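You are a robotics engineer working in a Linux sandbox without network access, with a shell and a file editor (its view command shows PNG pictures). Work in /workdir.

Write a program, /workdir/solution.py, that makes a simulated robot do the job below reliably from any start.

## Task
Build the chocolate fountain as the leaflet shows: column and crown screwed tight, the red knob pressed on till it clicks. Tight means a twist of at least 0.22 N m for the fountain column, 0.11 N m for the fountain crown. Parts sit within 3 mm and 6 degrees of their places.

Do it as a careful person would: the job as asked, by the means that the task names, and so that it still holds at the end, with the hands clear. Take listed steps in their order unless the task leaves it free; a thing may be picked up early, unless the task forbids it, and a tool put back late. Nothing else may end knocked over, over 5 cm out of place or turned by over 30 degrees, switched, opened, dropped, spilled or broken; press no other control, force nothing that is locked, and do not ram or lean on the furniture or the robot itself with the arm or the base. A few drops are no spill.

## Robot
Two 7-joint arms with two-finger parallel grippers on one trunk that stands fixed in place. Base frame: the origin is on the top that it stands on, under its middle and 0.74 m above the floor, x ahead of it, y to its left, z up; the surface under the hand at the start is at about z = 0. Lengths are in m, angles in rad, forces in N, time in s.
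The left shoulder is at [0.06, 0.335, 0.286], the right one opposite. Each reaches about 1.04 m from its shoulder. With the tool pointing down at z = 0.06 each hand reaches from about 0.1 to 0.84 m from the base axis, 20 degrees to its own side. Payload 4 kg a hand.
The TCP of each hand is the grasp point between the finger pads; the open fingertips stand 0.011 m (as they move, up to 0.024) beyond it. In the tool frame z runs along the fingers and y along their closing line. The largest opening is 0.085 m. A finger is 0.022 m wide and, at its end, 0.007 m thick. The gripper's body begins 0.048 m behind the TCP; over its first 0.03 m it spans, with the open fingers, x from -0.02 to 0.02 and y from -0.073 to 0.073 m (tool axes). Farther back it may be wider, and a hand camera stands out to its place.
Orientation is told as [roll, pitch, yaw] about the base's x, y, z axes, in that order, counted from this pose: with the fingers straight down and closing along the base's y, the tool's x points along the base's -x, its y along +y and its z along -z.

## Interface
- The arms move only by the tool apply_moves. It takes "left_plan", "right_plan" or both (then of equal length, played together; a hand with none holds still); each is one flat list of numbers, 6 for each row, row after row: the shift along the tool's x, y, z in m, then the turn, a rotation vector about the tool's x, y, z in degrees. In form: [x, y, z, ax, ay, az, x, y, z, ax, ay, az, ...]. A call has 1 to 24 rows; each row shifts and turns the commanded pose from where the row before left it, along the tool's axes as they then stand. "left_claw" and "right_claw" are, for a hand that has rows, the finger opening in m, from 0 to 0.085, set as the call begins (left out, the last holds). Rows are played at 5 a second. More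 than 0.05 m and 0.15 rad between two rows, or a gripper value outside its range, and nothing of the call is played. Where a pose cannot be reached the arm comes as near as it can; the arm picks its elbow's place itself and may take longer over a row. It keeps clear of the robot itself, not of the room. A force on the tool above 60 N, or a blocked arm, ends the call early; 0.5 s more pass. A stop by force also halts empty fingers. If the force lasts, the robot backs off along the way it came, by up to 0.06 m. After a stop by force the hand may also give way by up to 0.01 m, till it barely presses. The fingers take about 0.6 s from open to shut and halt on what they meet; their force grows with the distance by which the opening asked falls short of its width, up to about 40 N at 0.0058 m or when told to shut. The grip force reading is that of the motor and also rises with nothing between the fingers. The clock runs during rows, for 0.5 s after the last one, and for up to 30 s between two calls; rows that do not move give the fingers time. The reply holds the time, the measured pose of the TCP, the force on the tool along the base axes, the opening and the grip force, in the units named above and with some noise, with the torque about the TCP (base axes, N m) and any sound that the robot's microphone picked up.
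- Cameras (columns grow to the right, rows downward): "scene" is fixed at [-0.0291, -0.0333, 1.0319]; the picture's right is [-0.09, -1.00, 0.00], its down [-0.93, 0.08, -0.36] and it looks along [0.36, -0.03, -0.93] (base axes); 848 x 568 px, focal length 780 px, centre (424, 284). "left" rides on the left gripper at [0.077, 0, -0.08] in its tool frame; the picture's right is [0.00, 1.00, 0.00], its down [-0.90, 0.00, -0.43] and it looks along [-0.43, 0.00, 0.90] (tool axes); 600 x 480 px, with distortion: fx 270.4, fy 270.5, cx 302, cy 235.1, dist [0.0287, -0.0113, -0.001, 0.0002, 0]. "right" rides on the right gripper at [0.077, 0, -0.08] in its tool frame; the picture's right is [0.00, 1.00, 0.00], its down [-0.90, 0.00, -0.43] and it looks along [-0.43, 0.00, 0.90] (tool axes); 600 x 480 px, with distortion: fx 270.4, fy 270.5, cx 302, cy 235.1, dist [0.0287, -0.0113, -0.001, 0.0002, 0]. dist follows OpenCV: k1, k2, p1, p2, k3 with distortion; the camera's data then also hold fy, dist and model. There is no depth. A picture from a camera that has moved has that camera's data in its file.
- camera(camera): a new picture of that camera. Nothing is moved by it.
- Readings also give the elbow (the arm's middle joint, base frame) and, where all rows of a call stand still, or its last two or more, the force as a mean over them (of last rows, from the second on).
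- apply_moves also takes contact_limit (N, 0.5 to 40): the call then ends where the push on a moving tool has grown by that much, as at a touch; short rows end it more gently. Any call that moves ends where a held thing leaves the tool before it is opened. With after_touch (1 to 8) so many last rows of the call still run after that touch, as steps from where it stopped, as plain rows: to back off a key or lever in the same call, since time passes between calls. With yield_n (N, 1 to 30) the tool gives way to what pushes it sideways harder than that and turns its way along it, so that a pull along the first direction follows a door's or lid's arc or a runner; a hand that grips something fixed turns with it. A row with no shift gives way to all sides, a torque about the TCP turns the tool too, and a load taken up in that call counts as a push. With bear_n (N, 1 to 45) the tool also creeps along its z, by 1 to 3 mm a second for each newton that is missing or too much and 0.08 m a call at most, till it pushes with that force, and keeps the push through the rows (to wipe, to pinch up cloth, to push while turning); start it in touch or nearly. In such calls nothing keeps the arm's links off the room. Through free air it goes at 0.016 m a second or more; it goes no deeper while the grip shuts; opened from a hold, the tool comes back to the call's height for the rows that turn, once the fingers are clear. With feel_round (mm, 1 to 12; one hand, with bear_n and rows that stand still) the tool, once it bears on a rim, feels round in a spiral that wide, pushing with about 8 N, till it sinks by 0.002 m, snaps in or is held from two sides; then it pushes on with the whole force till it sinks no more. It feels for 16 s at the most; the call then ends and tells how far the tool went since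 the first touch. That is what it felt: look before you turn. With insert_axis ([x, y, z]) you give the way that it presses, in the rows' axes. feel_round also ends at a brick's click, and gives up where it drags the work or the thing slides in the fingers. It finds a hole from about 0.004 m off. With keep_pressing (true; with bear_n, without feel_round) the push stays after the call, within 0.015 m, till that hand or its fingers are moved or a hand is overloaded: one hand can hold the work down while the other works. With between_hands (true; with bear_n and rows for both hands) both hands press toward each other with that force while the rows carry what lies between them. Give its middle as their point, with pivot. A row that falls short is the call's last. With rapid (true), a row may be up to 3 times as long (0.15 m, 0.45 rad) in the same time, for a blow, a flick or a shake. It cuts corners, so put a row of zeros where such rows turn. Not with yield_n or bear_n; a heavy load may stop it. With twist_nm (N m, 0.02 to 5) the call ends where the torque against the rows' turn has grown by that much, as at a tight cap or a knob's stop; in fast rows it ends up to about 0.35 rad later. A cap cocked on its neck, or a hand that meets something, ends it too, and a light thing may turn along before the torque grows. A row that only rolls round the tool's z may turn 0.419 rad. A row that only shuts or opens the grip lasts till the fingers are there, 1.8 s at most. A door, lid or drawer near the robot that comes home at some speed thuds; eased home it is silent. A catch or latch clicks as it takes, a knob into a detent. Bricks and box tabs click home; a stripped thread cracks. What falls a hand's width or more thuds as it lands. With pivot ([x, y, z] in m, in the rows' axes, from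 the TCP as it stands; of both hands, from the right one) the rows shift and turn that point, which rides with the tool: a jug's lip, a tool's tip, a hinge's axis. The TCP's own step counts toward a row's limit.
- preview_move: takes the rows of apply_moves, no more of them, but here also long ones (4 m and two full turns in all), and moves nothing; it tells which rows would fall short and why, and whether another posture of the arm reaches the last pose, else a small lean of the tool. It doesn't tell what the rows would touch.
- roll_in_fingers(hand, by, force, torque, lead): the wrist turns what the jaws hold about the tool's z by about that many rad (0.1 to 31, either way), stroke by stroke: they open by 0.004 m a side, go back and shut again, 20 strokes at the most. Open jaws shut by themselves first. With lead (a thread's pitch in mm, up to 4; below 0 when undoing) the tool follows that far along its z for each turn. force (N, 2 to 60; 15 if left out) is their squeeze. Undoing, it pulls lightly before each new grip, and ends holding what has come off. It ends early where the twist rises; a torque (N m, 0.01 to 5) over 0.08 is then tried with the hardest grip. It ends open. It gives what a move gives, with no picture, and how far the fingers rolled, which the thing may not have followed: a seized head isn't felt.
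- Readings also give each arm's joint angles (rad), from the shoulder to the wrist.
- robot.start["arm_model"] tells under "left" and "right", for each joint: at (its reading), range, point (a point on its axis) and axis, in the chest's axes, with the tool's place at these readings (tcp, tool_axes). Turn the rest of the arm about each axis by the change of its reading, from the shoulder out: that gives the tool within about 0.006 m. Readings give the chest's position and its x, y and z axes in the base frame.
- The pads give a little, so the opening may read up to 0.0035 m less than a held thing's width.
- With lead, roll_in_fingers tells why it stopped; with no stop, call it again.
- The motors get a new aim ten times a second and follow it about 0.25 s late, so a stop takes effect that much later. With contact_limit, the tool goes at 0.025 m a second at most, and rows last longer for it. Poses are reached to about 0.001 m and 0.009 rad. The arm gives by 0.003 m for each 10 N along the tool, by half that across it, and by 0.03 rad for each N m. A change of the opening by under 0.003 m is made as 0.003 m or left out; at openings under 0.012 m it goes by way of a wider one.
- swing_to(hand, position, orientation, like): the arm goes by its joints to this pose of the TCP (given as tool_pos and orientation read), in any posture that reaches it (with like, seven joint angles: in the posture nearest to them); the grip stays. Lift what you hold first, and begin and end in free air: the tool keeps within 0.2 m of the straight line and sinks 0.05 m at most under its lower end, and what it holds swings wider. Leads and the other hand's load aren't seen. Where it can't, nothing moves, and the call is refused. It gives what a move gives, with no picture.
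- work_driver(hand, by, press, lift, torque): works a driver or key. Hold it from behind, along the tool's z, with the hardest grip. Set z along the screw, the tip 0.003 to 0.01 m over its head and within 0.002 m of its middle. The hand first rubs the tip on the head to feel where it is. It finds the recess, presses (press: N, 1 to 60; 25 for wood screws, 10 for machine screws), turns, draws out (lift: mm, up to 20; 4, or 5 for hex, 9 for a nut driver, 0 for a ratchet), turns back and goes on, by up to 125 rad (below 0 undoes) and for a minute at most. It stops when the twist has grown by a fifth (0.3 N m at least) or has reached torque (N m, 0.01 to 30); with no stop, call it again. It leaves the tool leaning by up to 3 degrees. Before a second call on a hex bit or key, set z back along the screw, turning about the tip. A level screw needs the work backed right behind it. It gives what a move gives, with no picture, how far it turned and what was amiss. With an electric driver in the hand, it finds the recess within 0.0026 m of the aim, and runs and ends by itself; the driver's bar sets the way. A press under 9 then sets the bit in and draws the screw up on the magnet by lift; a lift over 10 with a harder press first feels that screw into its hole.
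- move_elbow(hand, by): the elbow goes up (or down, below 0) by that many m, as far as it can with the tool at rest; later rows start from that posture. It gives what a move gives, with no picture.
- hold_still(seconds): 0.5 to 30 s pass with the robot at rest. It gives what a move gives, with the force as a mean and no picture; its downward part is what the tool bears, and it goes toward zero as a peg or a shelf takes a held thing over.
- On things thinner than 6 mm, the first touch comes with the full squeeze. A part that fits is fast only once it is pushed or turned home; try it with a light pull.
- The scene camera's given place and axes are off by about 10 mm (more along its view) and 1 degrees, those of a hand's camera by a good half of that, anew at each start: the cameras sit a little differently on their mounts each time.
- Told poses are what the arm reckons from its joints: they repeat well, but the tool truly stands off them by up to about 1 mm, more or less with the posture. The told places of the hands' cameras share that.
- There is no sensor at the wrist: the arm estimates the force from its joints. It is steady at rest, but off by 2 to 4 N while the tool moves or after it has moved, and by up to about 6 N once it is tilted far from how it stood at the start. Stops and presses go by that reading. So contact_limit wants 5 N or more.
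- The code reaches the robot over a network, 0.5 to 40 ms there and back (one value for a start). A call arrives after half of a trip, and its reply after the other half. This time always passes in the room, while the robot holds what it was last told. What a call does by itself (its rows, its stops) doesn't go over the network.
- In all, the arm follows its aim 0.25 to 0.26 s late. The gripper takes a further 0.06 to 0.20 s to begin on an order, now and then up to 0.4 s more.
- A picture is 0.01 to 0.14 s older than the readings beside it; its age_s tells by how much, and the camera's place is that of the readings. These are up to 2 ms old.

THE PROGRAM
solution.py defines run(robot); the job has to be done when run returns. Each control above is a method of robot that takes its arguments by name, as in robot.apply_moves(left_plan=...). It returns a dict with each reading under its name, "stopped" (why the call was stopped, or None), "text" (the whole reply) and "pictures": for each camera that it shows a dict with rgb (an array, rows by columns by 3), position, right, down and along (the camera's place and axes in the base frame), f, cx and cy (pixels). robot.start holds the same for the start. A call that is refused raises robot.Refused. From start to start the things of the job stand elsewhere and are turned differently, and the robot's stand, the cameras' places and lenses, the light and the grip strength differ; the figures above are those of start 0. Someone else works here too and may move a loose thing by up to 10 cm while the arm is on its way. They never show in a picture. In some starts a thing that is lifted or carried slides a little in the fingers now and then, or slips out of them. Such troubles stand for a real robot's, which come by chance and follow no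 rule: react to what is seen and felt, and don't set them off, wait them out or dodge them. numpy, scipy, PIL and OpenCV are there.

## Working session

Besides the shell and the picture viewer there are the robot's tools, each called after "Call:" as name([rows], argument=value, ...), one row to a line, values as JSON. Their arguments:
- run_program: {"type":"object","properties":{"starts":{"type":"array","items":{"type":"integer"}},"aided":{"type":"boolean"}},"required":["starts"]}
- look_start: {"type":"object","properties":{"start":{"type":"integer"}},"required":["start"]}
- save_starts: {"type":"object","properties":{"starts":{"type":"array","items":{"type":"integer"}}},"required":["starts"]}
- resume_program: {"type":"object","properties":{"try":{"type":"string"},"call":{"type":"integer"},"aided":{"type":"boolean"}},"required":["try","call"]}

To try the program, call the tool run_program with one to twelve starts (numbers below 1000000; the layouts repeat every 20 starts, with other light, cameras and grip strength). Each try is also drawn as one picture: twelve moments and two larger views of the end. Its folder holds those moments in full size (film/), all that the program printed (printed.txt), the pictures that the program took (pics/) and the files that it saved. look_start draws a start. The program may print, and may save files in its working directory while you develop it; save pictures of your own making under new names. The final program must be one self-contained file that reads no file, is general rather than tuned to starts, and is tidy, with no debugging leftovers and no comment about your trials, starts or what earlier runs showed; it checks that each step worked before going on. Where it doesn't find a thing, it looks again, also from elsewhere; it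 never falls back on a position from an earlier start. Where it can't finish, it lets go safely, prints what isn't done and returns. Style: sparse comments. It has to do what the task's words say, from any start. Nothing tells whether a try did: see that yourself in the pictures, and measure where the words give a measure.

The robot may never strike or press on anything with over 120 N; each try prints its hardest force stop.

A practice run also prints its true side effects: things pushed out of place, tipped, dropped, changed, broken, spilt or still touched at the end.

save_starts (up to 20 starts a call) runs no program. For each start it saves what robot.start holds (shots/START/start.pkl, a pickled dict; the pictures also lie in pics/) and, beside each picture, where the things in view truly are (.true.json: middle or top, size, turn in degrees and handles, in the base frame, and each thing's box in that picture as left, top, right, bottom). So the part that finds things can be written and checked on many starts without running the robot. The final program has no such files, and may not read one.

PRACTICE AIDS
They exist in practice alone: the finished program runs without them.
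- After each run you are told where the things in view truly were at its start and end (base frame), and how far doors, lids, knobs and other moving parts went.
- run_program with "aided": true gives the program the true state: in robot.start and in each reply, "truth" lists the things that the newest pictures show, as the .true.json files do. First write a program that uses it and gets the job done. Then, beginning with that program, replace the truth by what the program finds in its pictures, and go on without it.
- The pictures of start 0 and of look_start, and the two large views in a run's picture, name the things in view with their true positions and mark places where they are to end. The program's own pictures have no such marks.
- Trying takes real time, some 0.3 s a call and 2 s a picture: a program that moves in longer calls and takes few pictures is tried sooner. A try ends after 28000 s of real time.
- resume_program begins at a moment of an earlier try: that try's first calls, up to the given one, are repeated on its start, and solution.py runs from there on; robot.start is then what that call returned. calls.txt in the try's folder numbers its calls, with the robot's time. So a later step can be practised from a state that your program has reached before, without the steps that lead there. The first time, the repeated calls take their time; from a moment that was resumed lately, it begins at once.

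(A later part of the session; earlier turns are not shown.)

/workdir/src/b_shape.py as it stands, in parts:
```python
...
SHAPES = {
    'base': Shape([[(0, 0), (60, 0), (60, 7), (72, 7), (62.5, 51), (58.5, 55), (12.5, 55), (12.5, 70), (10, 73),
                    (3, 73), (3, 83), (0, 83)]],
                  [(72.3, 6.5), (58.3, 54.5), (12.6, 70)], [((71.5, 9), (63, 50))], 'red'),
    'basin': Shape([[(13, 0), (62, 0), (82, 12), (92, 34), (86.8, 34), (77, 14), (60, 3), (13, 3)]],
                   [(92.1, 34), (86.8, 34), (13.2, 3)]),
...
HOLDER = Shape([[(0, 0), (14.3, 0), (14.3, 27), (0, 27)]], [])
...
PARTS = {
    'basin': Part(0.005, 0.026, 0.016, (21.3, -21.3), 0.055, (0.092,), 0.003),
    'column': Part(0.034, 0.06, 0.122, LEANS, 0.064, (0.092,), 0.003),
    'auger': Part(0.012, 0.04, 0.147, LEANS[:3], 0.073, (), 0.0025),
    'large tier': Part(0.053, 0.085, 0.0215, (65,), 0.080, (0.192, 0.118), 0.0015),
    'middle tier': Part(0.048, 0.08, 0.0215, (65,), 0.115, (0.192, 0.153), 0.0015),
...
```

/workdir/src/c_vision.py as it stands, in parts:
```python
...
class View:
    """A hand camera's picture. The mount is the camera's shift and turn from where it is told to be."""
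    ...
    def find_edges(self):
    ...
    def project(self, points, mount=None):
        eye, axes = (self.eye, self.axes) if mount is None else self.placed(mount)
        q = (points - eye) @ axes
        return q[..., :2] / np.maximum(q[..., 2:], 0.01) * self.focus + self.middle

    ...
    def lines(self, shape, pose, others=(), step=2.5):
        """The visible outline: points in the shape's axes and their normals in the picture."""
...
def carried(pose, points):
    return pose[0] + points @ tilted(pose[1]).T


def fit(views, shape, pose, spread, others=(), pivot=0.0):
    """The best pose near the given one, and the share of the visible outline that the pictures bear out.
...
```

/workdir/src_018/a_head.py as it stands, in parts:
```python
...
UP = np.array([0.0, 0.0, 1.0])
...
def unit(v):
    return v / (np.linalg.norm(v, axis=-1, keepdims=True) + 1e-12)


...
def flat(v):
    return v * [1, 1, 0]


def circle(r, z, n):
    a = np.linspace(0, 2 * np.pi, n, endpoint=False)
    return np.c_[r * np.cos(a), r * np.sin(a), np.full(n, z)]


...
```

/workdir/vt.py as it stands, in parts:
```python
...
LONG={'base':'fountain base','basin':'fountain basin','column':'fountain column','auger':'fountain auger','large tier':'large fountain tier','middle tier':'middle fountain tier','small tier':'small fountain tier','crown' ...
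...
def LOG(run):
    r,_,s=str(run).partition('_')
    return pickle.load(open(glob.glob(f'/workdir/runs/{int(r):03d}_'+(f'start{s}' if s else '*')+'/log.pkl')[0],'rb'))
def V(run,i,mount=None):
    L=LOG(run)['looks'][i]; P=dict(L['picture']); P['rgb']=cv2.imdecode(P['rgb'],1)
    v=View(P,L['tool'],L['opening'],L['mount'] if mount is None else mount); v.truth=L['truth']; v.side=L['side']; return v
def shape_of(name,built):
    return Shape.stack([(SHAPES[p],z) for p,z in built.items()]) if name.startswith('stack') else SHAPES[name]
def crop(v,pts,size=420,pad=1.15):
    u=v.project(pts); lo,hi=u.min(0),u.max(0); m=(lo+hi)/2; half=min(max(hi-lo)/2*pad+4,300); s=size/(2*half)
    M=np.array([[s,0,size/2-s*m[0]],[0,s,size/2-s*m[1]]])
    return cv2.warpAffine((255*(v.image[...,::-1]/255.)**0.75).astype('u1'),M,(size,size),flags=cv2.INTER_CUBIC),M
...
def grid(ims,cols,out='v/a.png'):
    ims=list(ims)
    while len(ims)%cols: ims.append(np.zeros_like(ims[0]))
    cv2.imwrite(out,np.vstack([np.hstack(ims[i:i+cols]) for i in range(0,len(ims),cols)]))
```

View /workdir/v/a.png

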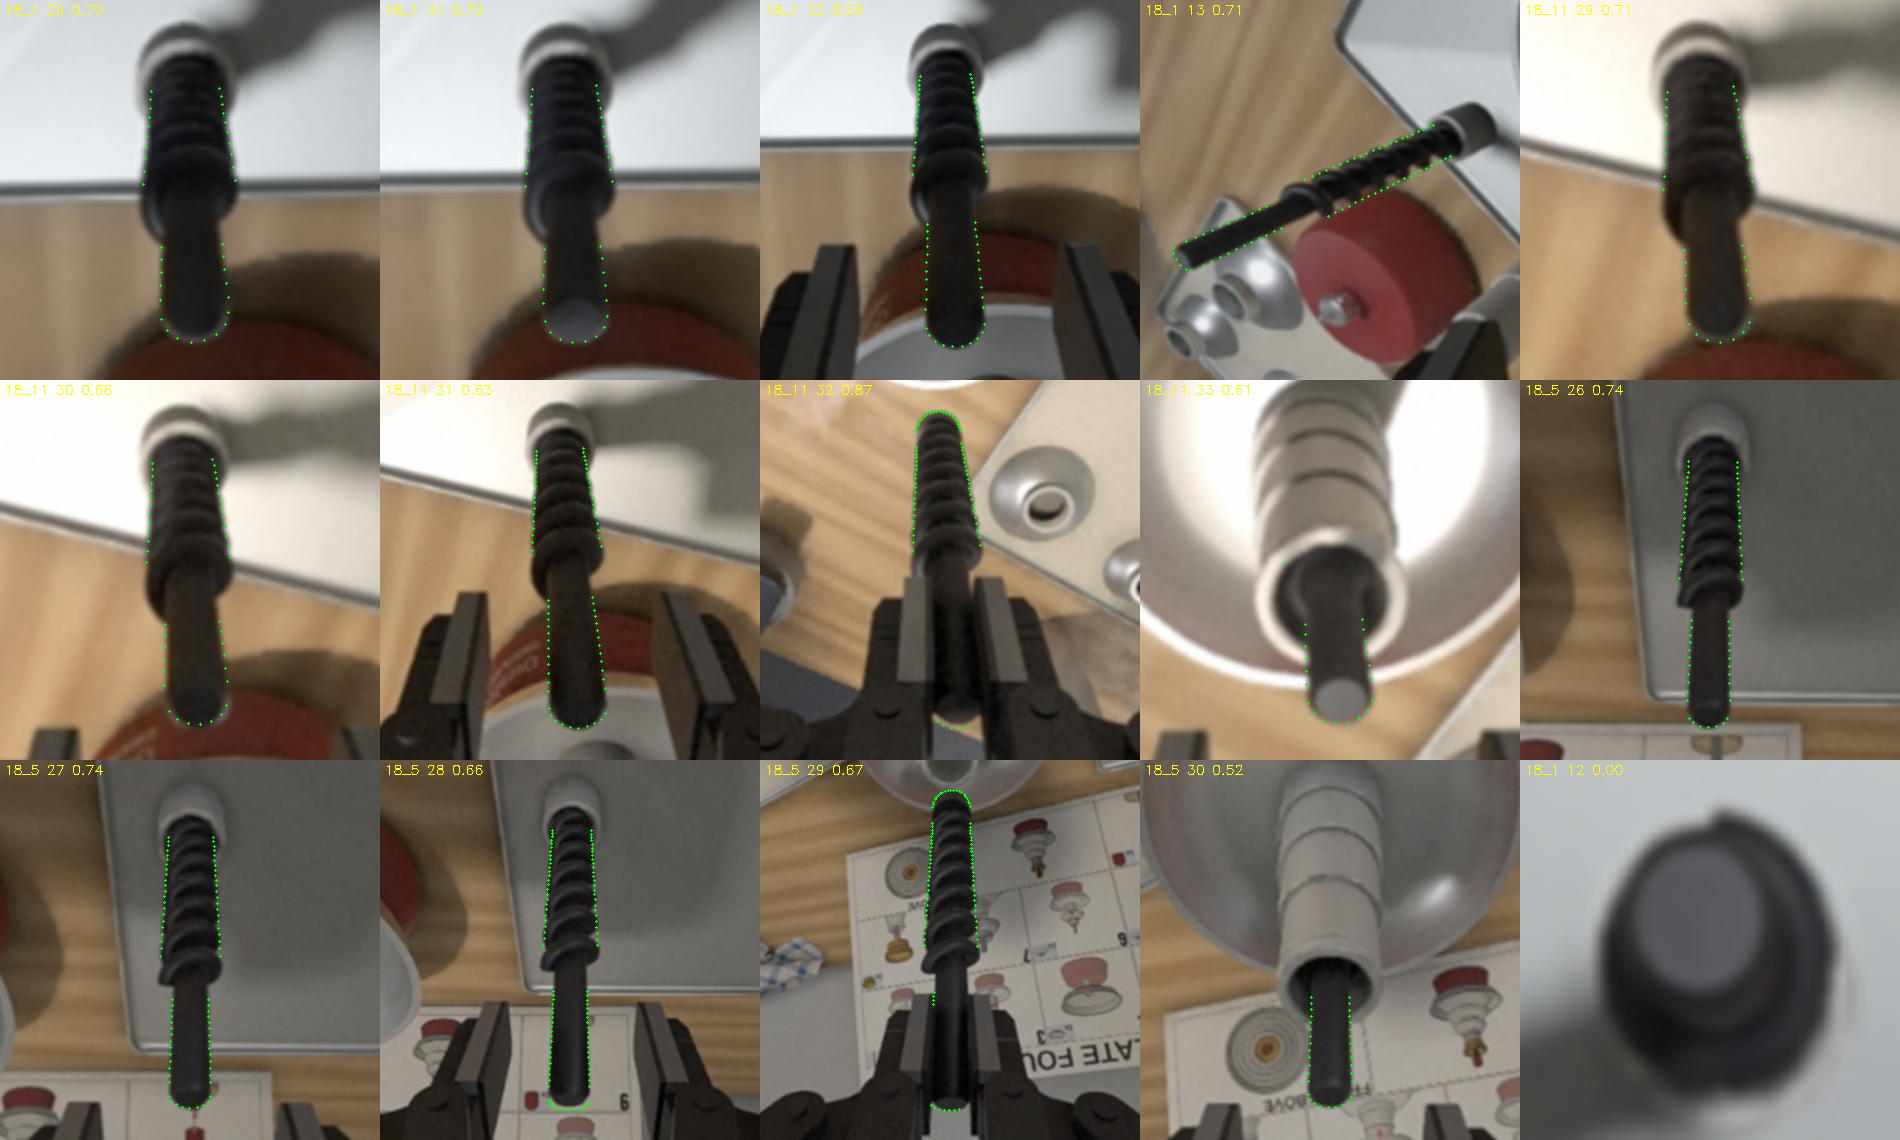

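```bash
cd /workdir; cat > ev.py <<'P'
from vt import *
import sys,collections
R=collections.defaultdict(list)
only=sys.argv[2] if len(sys.argv)>2 else ''
for run in sys.argv[1].split(','):
    L=LOG(run); cache={}
    for f in L['fits']:
        if f['kind']!='fit' or len(f['views'])!=1 or only not in f['name']+f['who']: continue
        i=f['views'][0]
        if i not in cache: cache={i:V(run,i,f['mount'][0])}
        v=cache[i]; n=f['name']; sh=shape_of(n,f['built'])
        t=v.truth.get(LONG.get(n,'fountain base'))
        if not t or t['tilt']>10: continue
        h=SHAPES.get(n,SHAPES['base']).height
        oth=[(SHAPES.get(m,HOLDER),p) for m,p in f['others']]
        sp,piv=f['extra']; st=f['start']; who=f['who'].split('<')[0]
        if np.linalg.norm(st[0]+st[1]*h/2-t['centre'])>0.01: continue
        if who=='locate':
            sp=(0.003,0.0004,0.002)
            if st[0][2]<0.02: st=(flat(st[0])+UP*{'auger':.007}.get(n,.004 if n in PARTS else 0),UP)
        if who=='in_hand': sp=(0.001,0.002,0.02)
        p,s=fit([v],sh,st,sp,oth,piv)
        e=lambda p:(p[0]+p[1]*h/2-t['centre'])*1000
        R[who,n[:5] if n.startswith('stack') else n].append(np.r_[f['score'],np.hypot(*e(f['pose'])[:2]),e(f['pose'])[2],np.hypot(*f['pose'][1][:2]),s,np.hypot(*e(p)[:2]),e(p)[2],np.hypot(*p[1][:2])])
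for k in sorted(R):
    a=np.array(R[k]); out='%-12s %-12s n%3d'%(*k,len(a))
    for o in (0,4): out+=' | score min %.2f med %.2f xy rms %.1f max %.1f z mean %.1f max %.1f tilt max %.3f'%(a[:,o].min(),np.median(a[:,o]),np.sqrt((a[:,o+1]**2).mean()),a[:,o+1].max(),a[:,o+2].mean(),np.abs(a[:,o+2]).max(),a[:,o+3].max())
    print(out)
P
time python3 ev.py 17,18_1,18_11,18_5
```

```text
come_over    column       n  1 | score min 0.63 med 0.63 xy rms 1.3 max 1.3 z mean -0.5 max 0.5 tilt max 0.002 | score min 0.63 med 0.63 xy rms 1.1 max 1.1 z mean -0.1 max 0.1 tilt max 0.002
come_over    crown        n  1 | score min 0.55 med 0.55 xy rms 0.2 max 0.2 z mean -0.1 max 0.1 tilt max 0.008 | score min 0.55 med 0.55 xy rms 0.2 max 0.2 z mean -0.3 max 0.3 tilt max 0.005
come_over    knob         n  1 | score min 0.56 med 0.56 xy rms 0.5 max 0.5 z mean -0.4 max 0.4 tilt max 0.016 | score min 0.57 med 0.57 xy rms 0.1 max 0.1 z mean 0.5 max 0.5 tilt max 0.006
in_hand      auger        n 11 | score min 0.58 med 0.62 xy rms 4.9 max 6.1 z mean -0.5 max 4.5 tilt max 0.038 | score min 0.57 med 0.62 xy rms 3.9 max 5.4 z mean -1.0 max 3.3 tilt max 0.037
in_hand      basin        n 12 | score min 0.55 med 0.72 xy rms 0.6 max 0.9 z mean -0.1 max 0.8 tilt max 0.007 | score min 0.55 med 0.73 xy rms 0.6 max 1.0 z mean -0.1 max 0.8 tilt max 0.007
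in_hand      column       n 14 | score min 0.49 med 0.67 xy rms 1.5 max 2.8 z mean 0.1 max 3.4 tilt max 0.049 | score min 0.48 med 0.66 xy rms 1.4 max 2.6 z mean 0.5 max 3.7 tilt max 0.037
in_hand      crown        n  3 | score min 0.55 med 0.62 xy rms 0.7 max 0.8 z mean 0.0 max 0.2 tilt max 0.006 | score min 0.55 med 0.62 xy rms 0.7 max 0.8 z mean 0.1 max 0.2 tilt max 0.007
in_hand      knob         n  3 | score min 0.65 med 0.71 xy rms 1.0 max 1.3 z mean -0.1 max 0.2 tilt max 0.008 | score min 0.67 med 0.72 xy rms 0.7 max 1.0 z mean 0.2 max 0.3 tilt max 0.008
in_hand      large tier   n  4 | score min 0.68 med 0.73 xy rms 2.5 max 3.1 z mean 0.4 max 0.7 tilt max 0.005 | score min 0.68 med 0.74 xy rms 2.8 max 3.5 z mean 1.0 max 1.6 tilt max 0.006
in_hand      middle tier  n  4 | score min 0.67 med 0.74 xy rms 1.8 max 1.9 z mean 0.7 max 1.3 tilt max 0.039 | score min 0.68 med 0.73 xy rms 1.7 max 1.8 z mean 0.4 max 1.0 tilt max 0.036
in_hand      small tier   n  3 | score min 0.71 med 0.71 xy rms 1.8 max 2.2 z mean 0.1 max 0.3 tilt max 0.010 | score min 0.71 med 0.71 xy rms 1.9 max 2.2 z mean 0.3 max 0.4 tilt max 0.009
locate       auger        n 13 | score min 0.49 med 0.65 xy rms 3.8 max 7.2 z mean 0.9 max 3.0 tilt max 0.031 | score min 0.55 med 0.70 xy rms 2.9 max 8.8 z mean 0.1 max 0.2 tilt max 0.003
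locate       base         n  6 | score min 0.55 med 0.63 xy rms 1.1 max 1.9 z mean -0.8 max 1.6 tilt max 0.004 | score min 0.54 med 0.63 xy rms 1.2 max 2.7 z mean -0.6 max 0.7 tilt max 0.001
locate       basin        n 11 | score min 0.79 med 0.86 xy rms 1.0 max 1.3 z mean 0.1 max 0.8 tilt max 0.004 | score min 0.78 med 0.86 xy rms 1.1 max 1.4 z mean 0.1 max 0.8 tilt max 0.003
locate       column       n 11 | score min 0.64 med 0.70 xy rms 0.9 max 1.2 z mean -0.5 max 1.4 tilt max 0.005 | score min 0.62 med 0.70 xy rms 1.0 max 1.4 z mean -0.6 max 0.8 tilt max 0.002
locate       crown        n  9 | score min 0.55 med 0.63 xy rms 1.0 max 1.9 z mean 0.2 max 1.3 tilt max 0.003 | score min 0.55 med 0.62 xy rms 1.0 max 1.5 z mean -0.5 max 0.5 tilt max 0.000
locate       knob         n 14 | score min 0.63 med 0.84 xy rms 1.1 max 3.0 z mean -1.6 max 2.6 tilt max 0.002 | score min 0.61 med 0.84 xy rms 1.0 max 1.4 z mean -0.5 max 0.6 tilt max 0.000
locate       large tier   n  2 | score min 0.71 med 0.74 xy rms 2.3 max 2.3 z mean -0.3 max 0.8 tilt max 0.004 | score min 0.71 med 0.73 xy rms 2.5 max 2.6 z mean -0.1 max 0.2 tilt max 0.001
locate       middle tier  n 10 | score min 0.62 med 0.78 xy rms 1.8 max 3.8 z mean -0.5 max 1.3 tilt max 0.003 | score min 0.63 med 0.78 xy rms 1.5 max 2.5 z mean -0.0 max 0.2 tilt max 0.000
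locate       small tier   n  5 | score min 0.66 med 0.68 xy rms 2.9 max 5.6 z mean -0.3 max 1.3 tilt max 0.003 | score min 0.65 med 0.68 xy rms 2.1 max 3.9 z mean 0.1 max 0.2 tilt max 0.000
locate       stack        n 35 | score min 0.53 med 0.72 xy rms 1.4 max 3.5 z mean -0.8 max 1.9 tilt max 0.011 | score min 0.53 med 0.71 xy rms 1.3 max 3.3 z mean -0.6 max 1.0 tilt max 0.004
on_fountain  auger        n  2 | score min 0.31 med 0.34 xy rms 1.2 max 1.6 z mean -0.4 max 1.1 tilt max 0.001 | score min 0.53 med 0.57 xy rms 1.2 max 1.6 z mean -0.5 max 1.3 tilt max 0.004
on_fountain  basin        n  3 | score min 0.69 med 0.71 xy rms 0.8 max 1.2 z mean -0.2 max 0.4 tilt max 0.002 | score min 0.69 med 0.71 xy rms 0.8 max 1.1 z mean -0.3 max 0.5 tilt max 0.002
on_fountain  column       n  9 | score min 0.63 med 0.73 xy rms 0.7 max 1.3 z mean -0.8 max 1.5 tilt max 0.004 | score min 0.62 med 0.72 xy rms 0.7 max 1.3 z mean -0.8 max 2.5 tilt max 0.002
release      auger        n  1 | score min 0.77 med 0.77 xy rms 3.7 max 3.7 z mean -3.4 max 3.4 tilt max 0.031 | score min 0.71 med 0.71 xy rms 0.8 max 0.8 z mean 1.0 max 1.0 tilt max 0.009
release      basin        n  1 | score min 0.73 med 0.73 xy rms 1.0 max 1.0 z mean -0.3 max 0.3 tilt max 0.000 | score min 0.74 med 0.74 xy rms 1.1 max 1.1 z mean -0.5 max 0.5 tilt max 0.000
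release      column       n  1 | score min 0.65 med 0.65 xy rms 1.0 max 1.0 z mean -0.5 max 0.5 tilt max 0.001 | score min 0.65 med 0.65 xy rms 0.9 max 0.9 z mean -0.1 max 0.1 tilt max 0.002
release      crown        n  1 | score min 0.56 med 0.56 xy rms 0.3 max 0.3 z mean -0.6 max 0.6 tilt max 0.007 | score min 0.56 med 0.56 xy rms 0.4 max 0.4 z mean -0.7 max 0.7 tilt max 0.007
release      knob         n  1 | score min 0.66 med 0.66 xy rms 0.2 max 0.2 z mean -0.1 max 0.1 tilt max 0.006 | score min 0.69 med 0.69 xy rms 1.7 max 1.7 z mean 1.4 max 1.4 tilt max 0.010
release      large tier   n  1 | score min 0.80 med 0.80 xy rms 2.0 max 2.0 z mean 0.2 max 0.2 tilt max 0.006 | score min 0.80 med 0.80 xy rms 2.2 max 2.2 z mean 0.3 max 0.3 tilt max 0.005
release      middle tier  n  1 | score min 0.78 med 0.78 xy rms 2.1 max 2.1 z mean 0.8 max 0.8 tilt max 0.003 | score min 0.78 med 0.78 xy rms 2.5 max 2.5 z mean 1.3 max 1.3 tilt max 0.005
release      small tier   n  1 | score min 0.72 med 0.72 xy rms 1.9 max 1.9 z mean 1.1 max 1.1 tilt max 0.006 | score min 0.73 med 0.73 xy rms 2.4 max 2.4 z mean 1.9 max 1.9 tilt max 0.011
seat         auger        n  2 | score min 0.54 med 0.57 xy rms 1.2 max 1.4 z mean 0.8 max 0.9 tilt max 0.009 | score min 0.14 med 0.18 xy rms 3.2 max 4.2 z mean 1.1 max 1.4 tilt max 0.036
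seat         base         n  9 | score min 0.60 med 0.65 xy rms 0.8 max 1.3 z mean -0.7 max 1.2 tilt max 0.000 | score min 0.60 med 0.62 xy rms 0.7 max 1.2 z mean -0.7 max 1.2 tilt max 0.001
seat         column       n 21 | score min 0.56 med 0.64 xy rms 1.8 max 3.3 z mean -0.3 max 1.4 tilt max 0.002 | score min 0.55 med 0.65 xy rms 1.6 max 2.9 z mean -0.5 max 1.6 tilt max 0.001
seat         stack        n 12 | score min 0.82 med 0.86 xy rms 1.1 max 1.8 z mean -0.9 max 1.9 tilt max 0.000 | score min 0.82 med 0.86 xy rms 1.1 max 1.8 z mean -1.1 max 2.1 tilt max 0.000
real	0m25.570s
user	0m48.495s
sys	0m0.722s
```

```bash
cd /workdir; cat > a7.py <<'P'
from vt import *
L=LOG('17'); ims=[]
for f in L['fits']:
    if f['name'] in('auger','knob') and 'crown' in f['built'] and f['start'][0][2]>0.05:
        v=V('17',f['views'][0],f['mount'][0]); oth=[(SHAPES.get(m,HOLDER),p) for m,p in f['others']]
        sh=SHAPES[f['name']]
        p,s=fit([v],sh,f['start'],*f['extra'][:1],oth,f['extra'][1])
        print(f['views'],f['who'],f['name'],f['start'][0],f['extra'],'%.2f %.2f'%(f['score'],s))
        im,M=crop(v,flat(f['start'][0])+np.vstack([circle(.03,z,16) for z in (.2,.28)]),450)
        pts,_=v.lines(sh,p,oth)
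        for q in v.project(carried(p,pts)): cv2.circle(im,tuple(np.rint(M@[*q,1]).astype(int)),1,(0,255,0),-1)
        ims.append(im)
grid(ims,4)
P
python3 a7.py
```

```text
[65] in_hand<put_on knob [ 0.3941 -0.1643  0.2728] ((0.002, 0.002, 0.02), 0.03526744792069829) 0.71 0.72
[65] seat<put_on auger [ 0.4109 -0.098   0.0738] ((0.0015, 0.0007, 0.015), 0.1) 0.54 0.14
[66] in_hand<put_on knob [ 0.4111 -0.0987  0.2603] ((0.002, 0.002, 0.02), 0.03457735094718814) 0.73 0.76
[66] seat<put_on auger [ 0.4109 -0.098   0.0738] ((0.0015, 0.0007, 0.015), 0.1) 0.60 0.23
[67] release<put_on knob [ 0.4109 -0.098   0.2453] ((0.002, 0.003, 0.03), 0.0) 0.66 0.69
[68] come_over<press knob [ 0.4114 -0.0985  0.2448] ((0.0015, 0.002, 0.01), 0.0) 0.56 0.57
```

View /workdir/v/a.png

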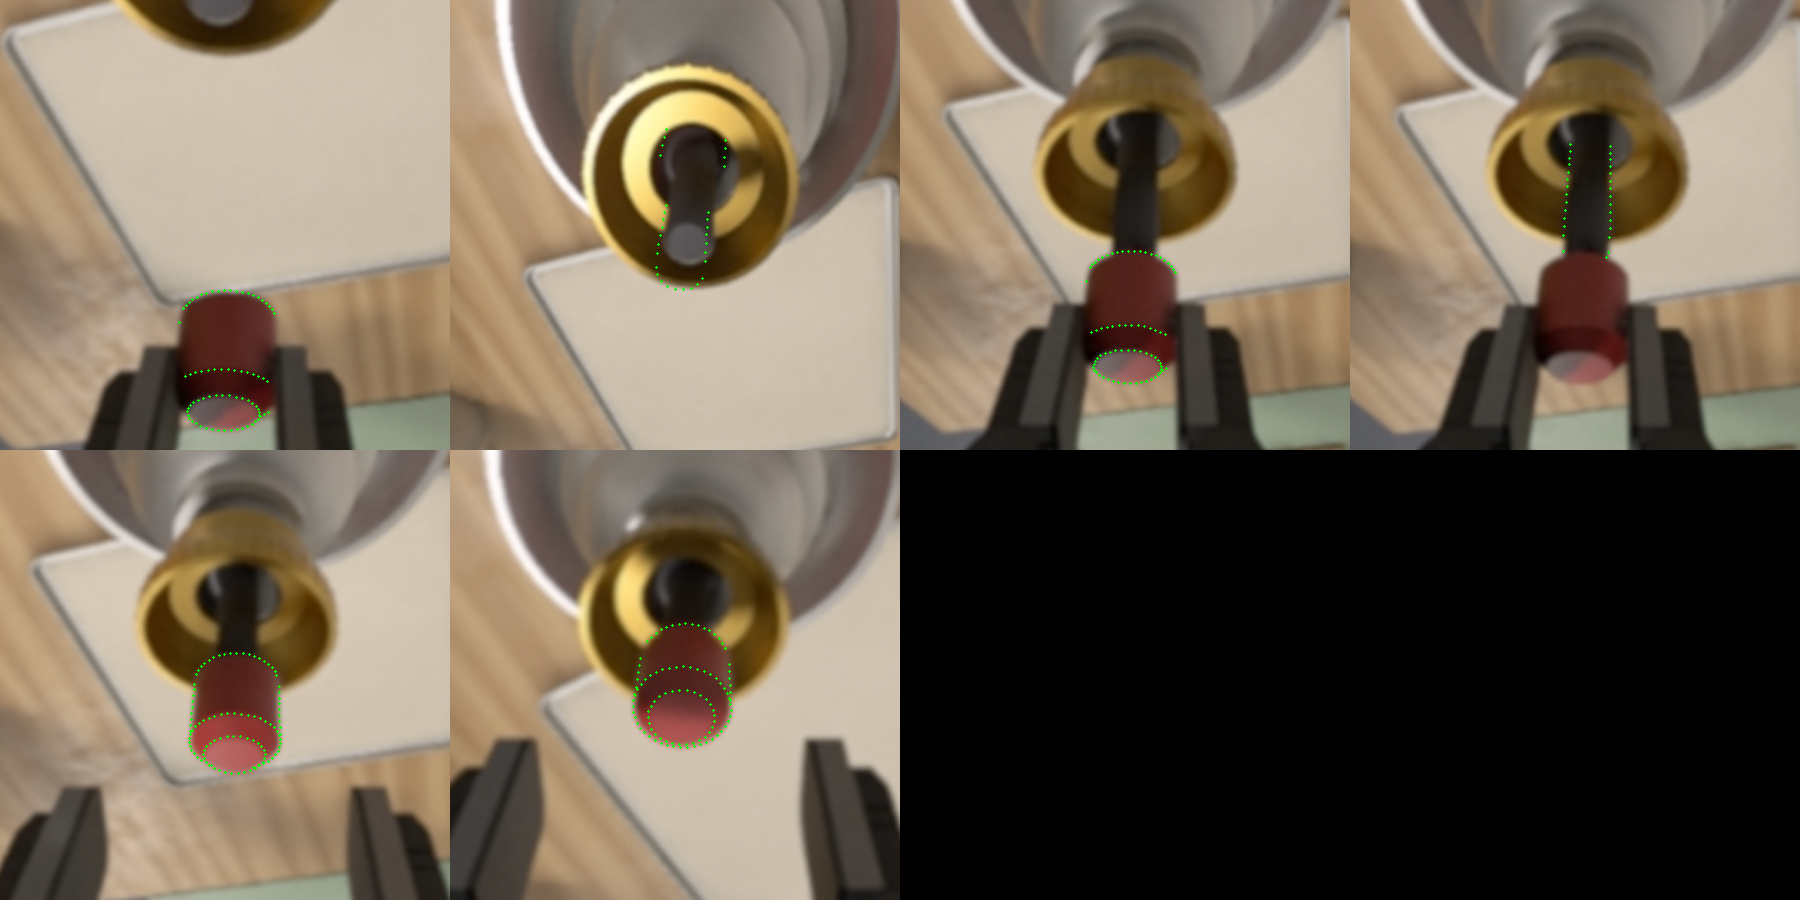

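```bash
cd /workdir; cat > a8.py <<'P'
from vt import *
import sys
A=SHAPES['auger']
cases=[]
for run in ('17','18_1','18_11','18_5'):
    L=LOG(run); seen=set()
    for f in L['fits']:
        if f['name']=='auger' and f['kind']=='fit' and len(f['views'])==1 and f['views'][0] not in seen:
            v=V(run,f['views'][0],f['mount'][0]); t=v.truth.get(LONG['auger'])
            if not t or t['tilt']>0 or np.linalg.norm(f['start'][0]+UP*.09-t['centre'])>0.03: continue
            seen.add(f['views'][0])
            who=f['who'].split('<')[0]
            p=np.array(t['centre'])-UP*.09,UP
            oth=[(SHAPES[m],q) if m in SHAPES else (HOLDER,p) for m,q in f['others']]
            cases.append((run,f['views'][0],who,v,p,oth))
sil=View.silhouette
def test(label):
    rng=np.random.default_rng(1); out=[]
    for run,i,who,v,p,oth in cases:
        sp,piv={'locate':((.003,.0004,.002),0),'in_hand':((.001,.002,.02),.17),'seat':((.001,.0007,.005),.09)}.get(who,((.0012,.003,.005),.09))
        st=(p[0]+flat(rng.normal(size=3))*sp[0]*.7,UP)
        if label=='vis': View.silhouette=lambda s,pts: sil(s,carried(st,s.lines(A,st,oth)[0]*[.4,.4,1]))
        if label=='none': View.silhouette=lambda s,pts: s
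        if label=='fixed':
            def f(s,pts):
                w=copy(s); w.image=np.maximum(s.image,np.float32(0.35*np.median(s.image))); w.find_edges(); return w
            View.silhouette=f
        q,s=fit([v],A,st,sp,oth,piv)
        z=0 if who=='in_hand' else .18
        e=(carried(q,UP*z)-carried(p,UP*z))*1000; x=unit(flat(v.tool[1][:,0]))
        out.append('%.2f %5.1f %5.1f %5.1f'%(s,e@x,e@np.cross(UP,x),e[2]))
    return out
res=[test(l) for l in ('old','vis','none','fixed')]
for c,*r in zip(cases,*res): print('%-6s %3d %-12s'%c[:3],' | '.join(r))
P
python3 a8.py
```

```text
17      23 locate       0.60   0.6   0.2   0.2 | 0.60   0.5   0.2   0.1 | 0.60   0.5   0.2   0.2 | 0.60   0.6   0.2   0.1
17      24 locate       0.58   1.8  -0.3   0.2 | 0.54   5.6  -0.5   0.2 | 0.57   1.8  -0.3   0.2 | 0.56   1.8  -0.3   0.2
17      25 in_hand      0.69  -0.5   1.3   0.7 | 0.69  -0.5   1.3   0.7 | 0.68  -0.5   1.3   0.7 | 0.68  -0.5   1.3   0.7
17      34 release      0.70   0.1   0.3   0.5 | 0.85  -0.1   0.4   0.2 | 0.85  -0.1   0.4   0.2 | 0.83  -0.1   0.4   0.2
17      65 seat         0.13   0.0   1.1   0.0 | 0.40   0.0   0.5   0.0 | 0.71  -0.4   0.7   0.1 | 0.62  -0.3   0.6   0.1
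17      66 seat         0.22   1.2   0.4  -0.4 | 0.64   0.7   0.4  -0.3 | 0.65   0.7   0.3  -0.3 | 0.44   0.9   0.4  -0.3
18_1    13 locate       0.71  -0.5  -0.2  -0.1 | 0.71  -0.5  -0.2  -0.1 | 0.70  -0.5  -0.2  -0.1 | 0.71  -0.3  -0.6  -0.1
18_1    29 locate       0.65   1.1  -0.8   0.1 | 0.65   1.1  -0.8   0.1 | 0.67   1.1  -0.8   0.1 | 0.67   1.1  -0.8   0.1
18_1    30 locate       0.47   5.3  -0.5  -0.0 | 0.48   5.2  -0.5  -0.0 | 0.73   0.2  -0.9   0.0 | 0.71   0.5  -0.9   0.0
18_1    31 locate       0.73   0.6  -0.9   0.1 | 0.73   0.8  -0.9   0.1 | 0.74   0.6  -1.0   0.1 | 0.72   0.8  -0.9   0.1
18_1    32 locate       0.55   0.5  -1.1   0.1 | 0.55   0.5  -1.1   0.1 | 0.56   0.5  -1.1   0.1 | 0.59   0.5  -1.1   0.1
18_1    33 in_hand      0.87  -0.2   0.3   1.0 | 0.87  -0.2   0.3   1.0 | 0.87  -0.2   0.3   1.0 | 0.87  -0.2   0.2   1.0
18_11   10 locate       0.69  -1.2   1.8  -0.1 | 0.70  -1.2   1.8  -0.1 | 0.69  -1.2   1.8  -0.1 | 0.69  -1.2   1.8  -0.1
18_11   29 locate       0.72  -0.3   0.1   0.1 | 0.72  -0.3   0.1   0.1 | 0.71  -0.4   0.1   0.1 | 0.69   1.0   0.4   0.0
18_11   30 locate       0.67   1.2   0.1   0.1 | 0.67   1.2   0.1   0.1 | 0.66   1.4   0.2   0.0 | 0.65   1.2   0.1   0.1
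18_11   31 locate       0.63   0.8  -0.0   0.1 | 0.63   0.8  -0.0   0.1 | 0.62   0.8  -0.0   0.1 | 0.60   0.8  -0.0   0.1
18_11   32 in_hand      0.89  -1.2  -0.2   0.9 | 0.89  -1.2  -0.2   0.9 | 0.89  -1.2  -0.2   0.9 | 0.89  -1.2  -0.2   0.9
18_11   33 on_fountain  0.60   0.5  -0.8  -0.0 | 0.65   0.5  -0.8   0.0 | 0.79   0.0  -0.8  -0.3 | 0.77   0.0  -0.8  -0.2
18_5    10 locate       0.71   0.1   1.0  -0.0 | 0.68   0.0   1.2  -0.0 | 0.69   0.0   1.1  -0.0 | 0.71   0.0   1.1  -0.0
18_5    17 locate       0.79   2.2   0.5  -0.0 | 0.79   2.3   0.5  -0.0 | 0.79   2.1   0.5  -0.0 | 0.79   2.2   0.5  -0.0
18_5    26 locate       0.75   1.8  -1.1   0.1 | 0.76   1.8  -1.1   0.1 | 0.78   1.7  -1.1   0.0 | 0.75   1.8  -1.1   0.1
18_5    27 locate       0.74   1.9  -1.1   0.1 | 0.74   1.9  -1.1   0.1 | 0.77   1.8  -1.0   0.1 | 0.73   1.9  -1.1   0.1
18_5    28 locate       0.66  -0.5  -1.0   0.3 | 0.67  -0.6  -1.0   0.3 | 0.69  -0.7  -1.0   0.2 | 0.67  -0.5  -1.0   0.3
18_5    29 in_hand      0.68   0.7  -0.6  -1.3 | 0.68   1.2  -0.7   0.1 | 0.68   0.8  -0.5  -1.3 | 0.68   0.6  -0.6  -1.3
18_5    30 on_fountain  0.52   1.1  -1.3   0.2 | 0.83   0.9  -1.2  -0.4 | 0.89   0.9  -1.2  -0.4 | 0.80   0.9  -1.2  -0.4
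```

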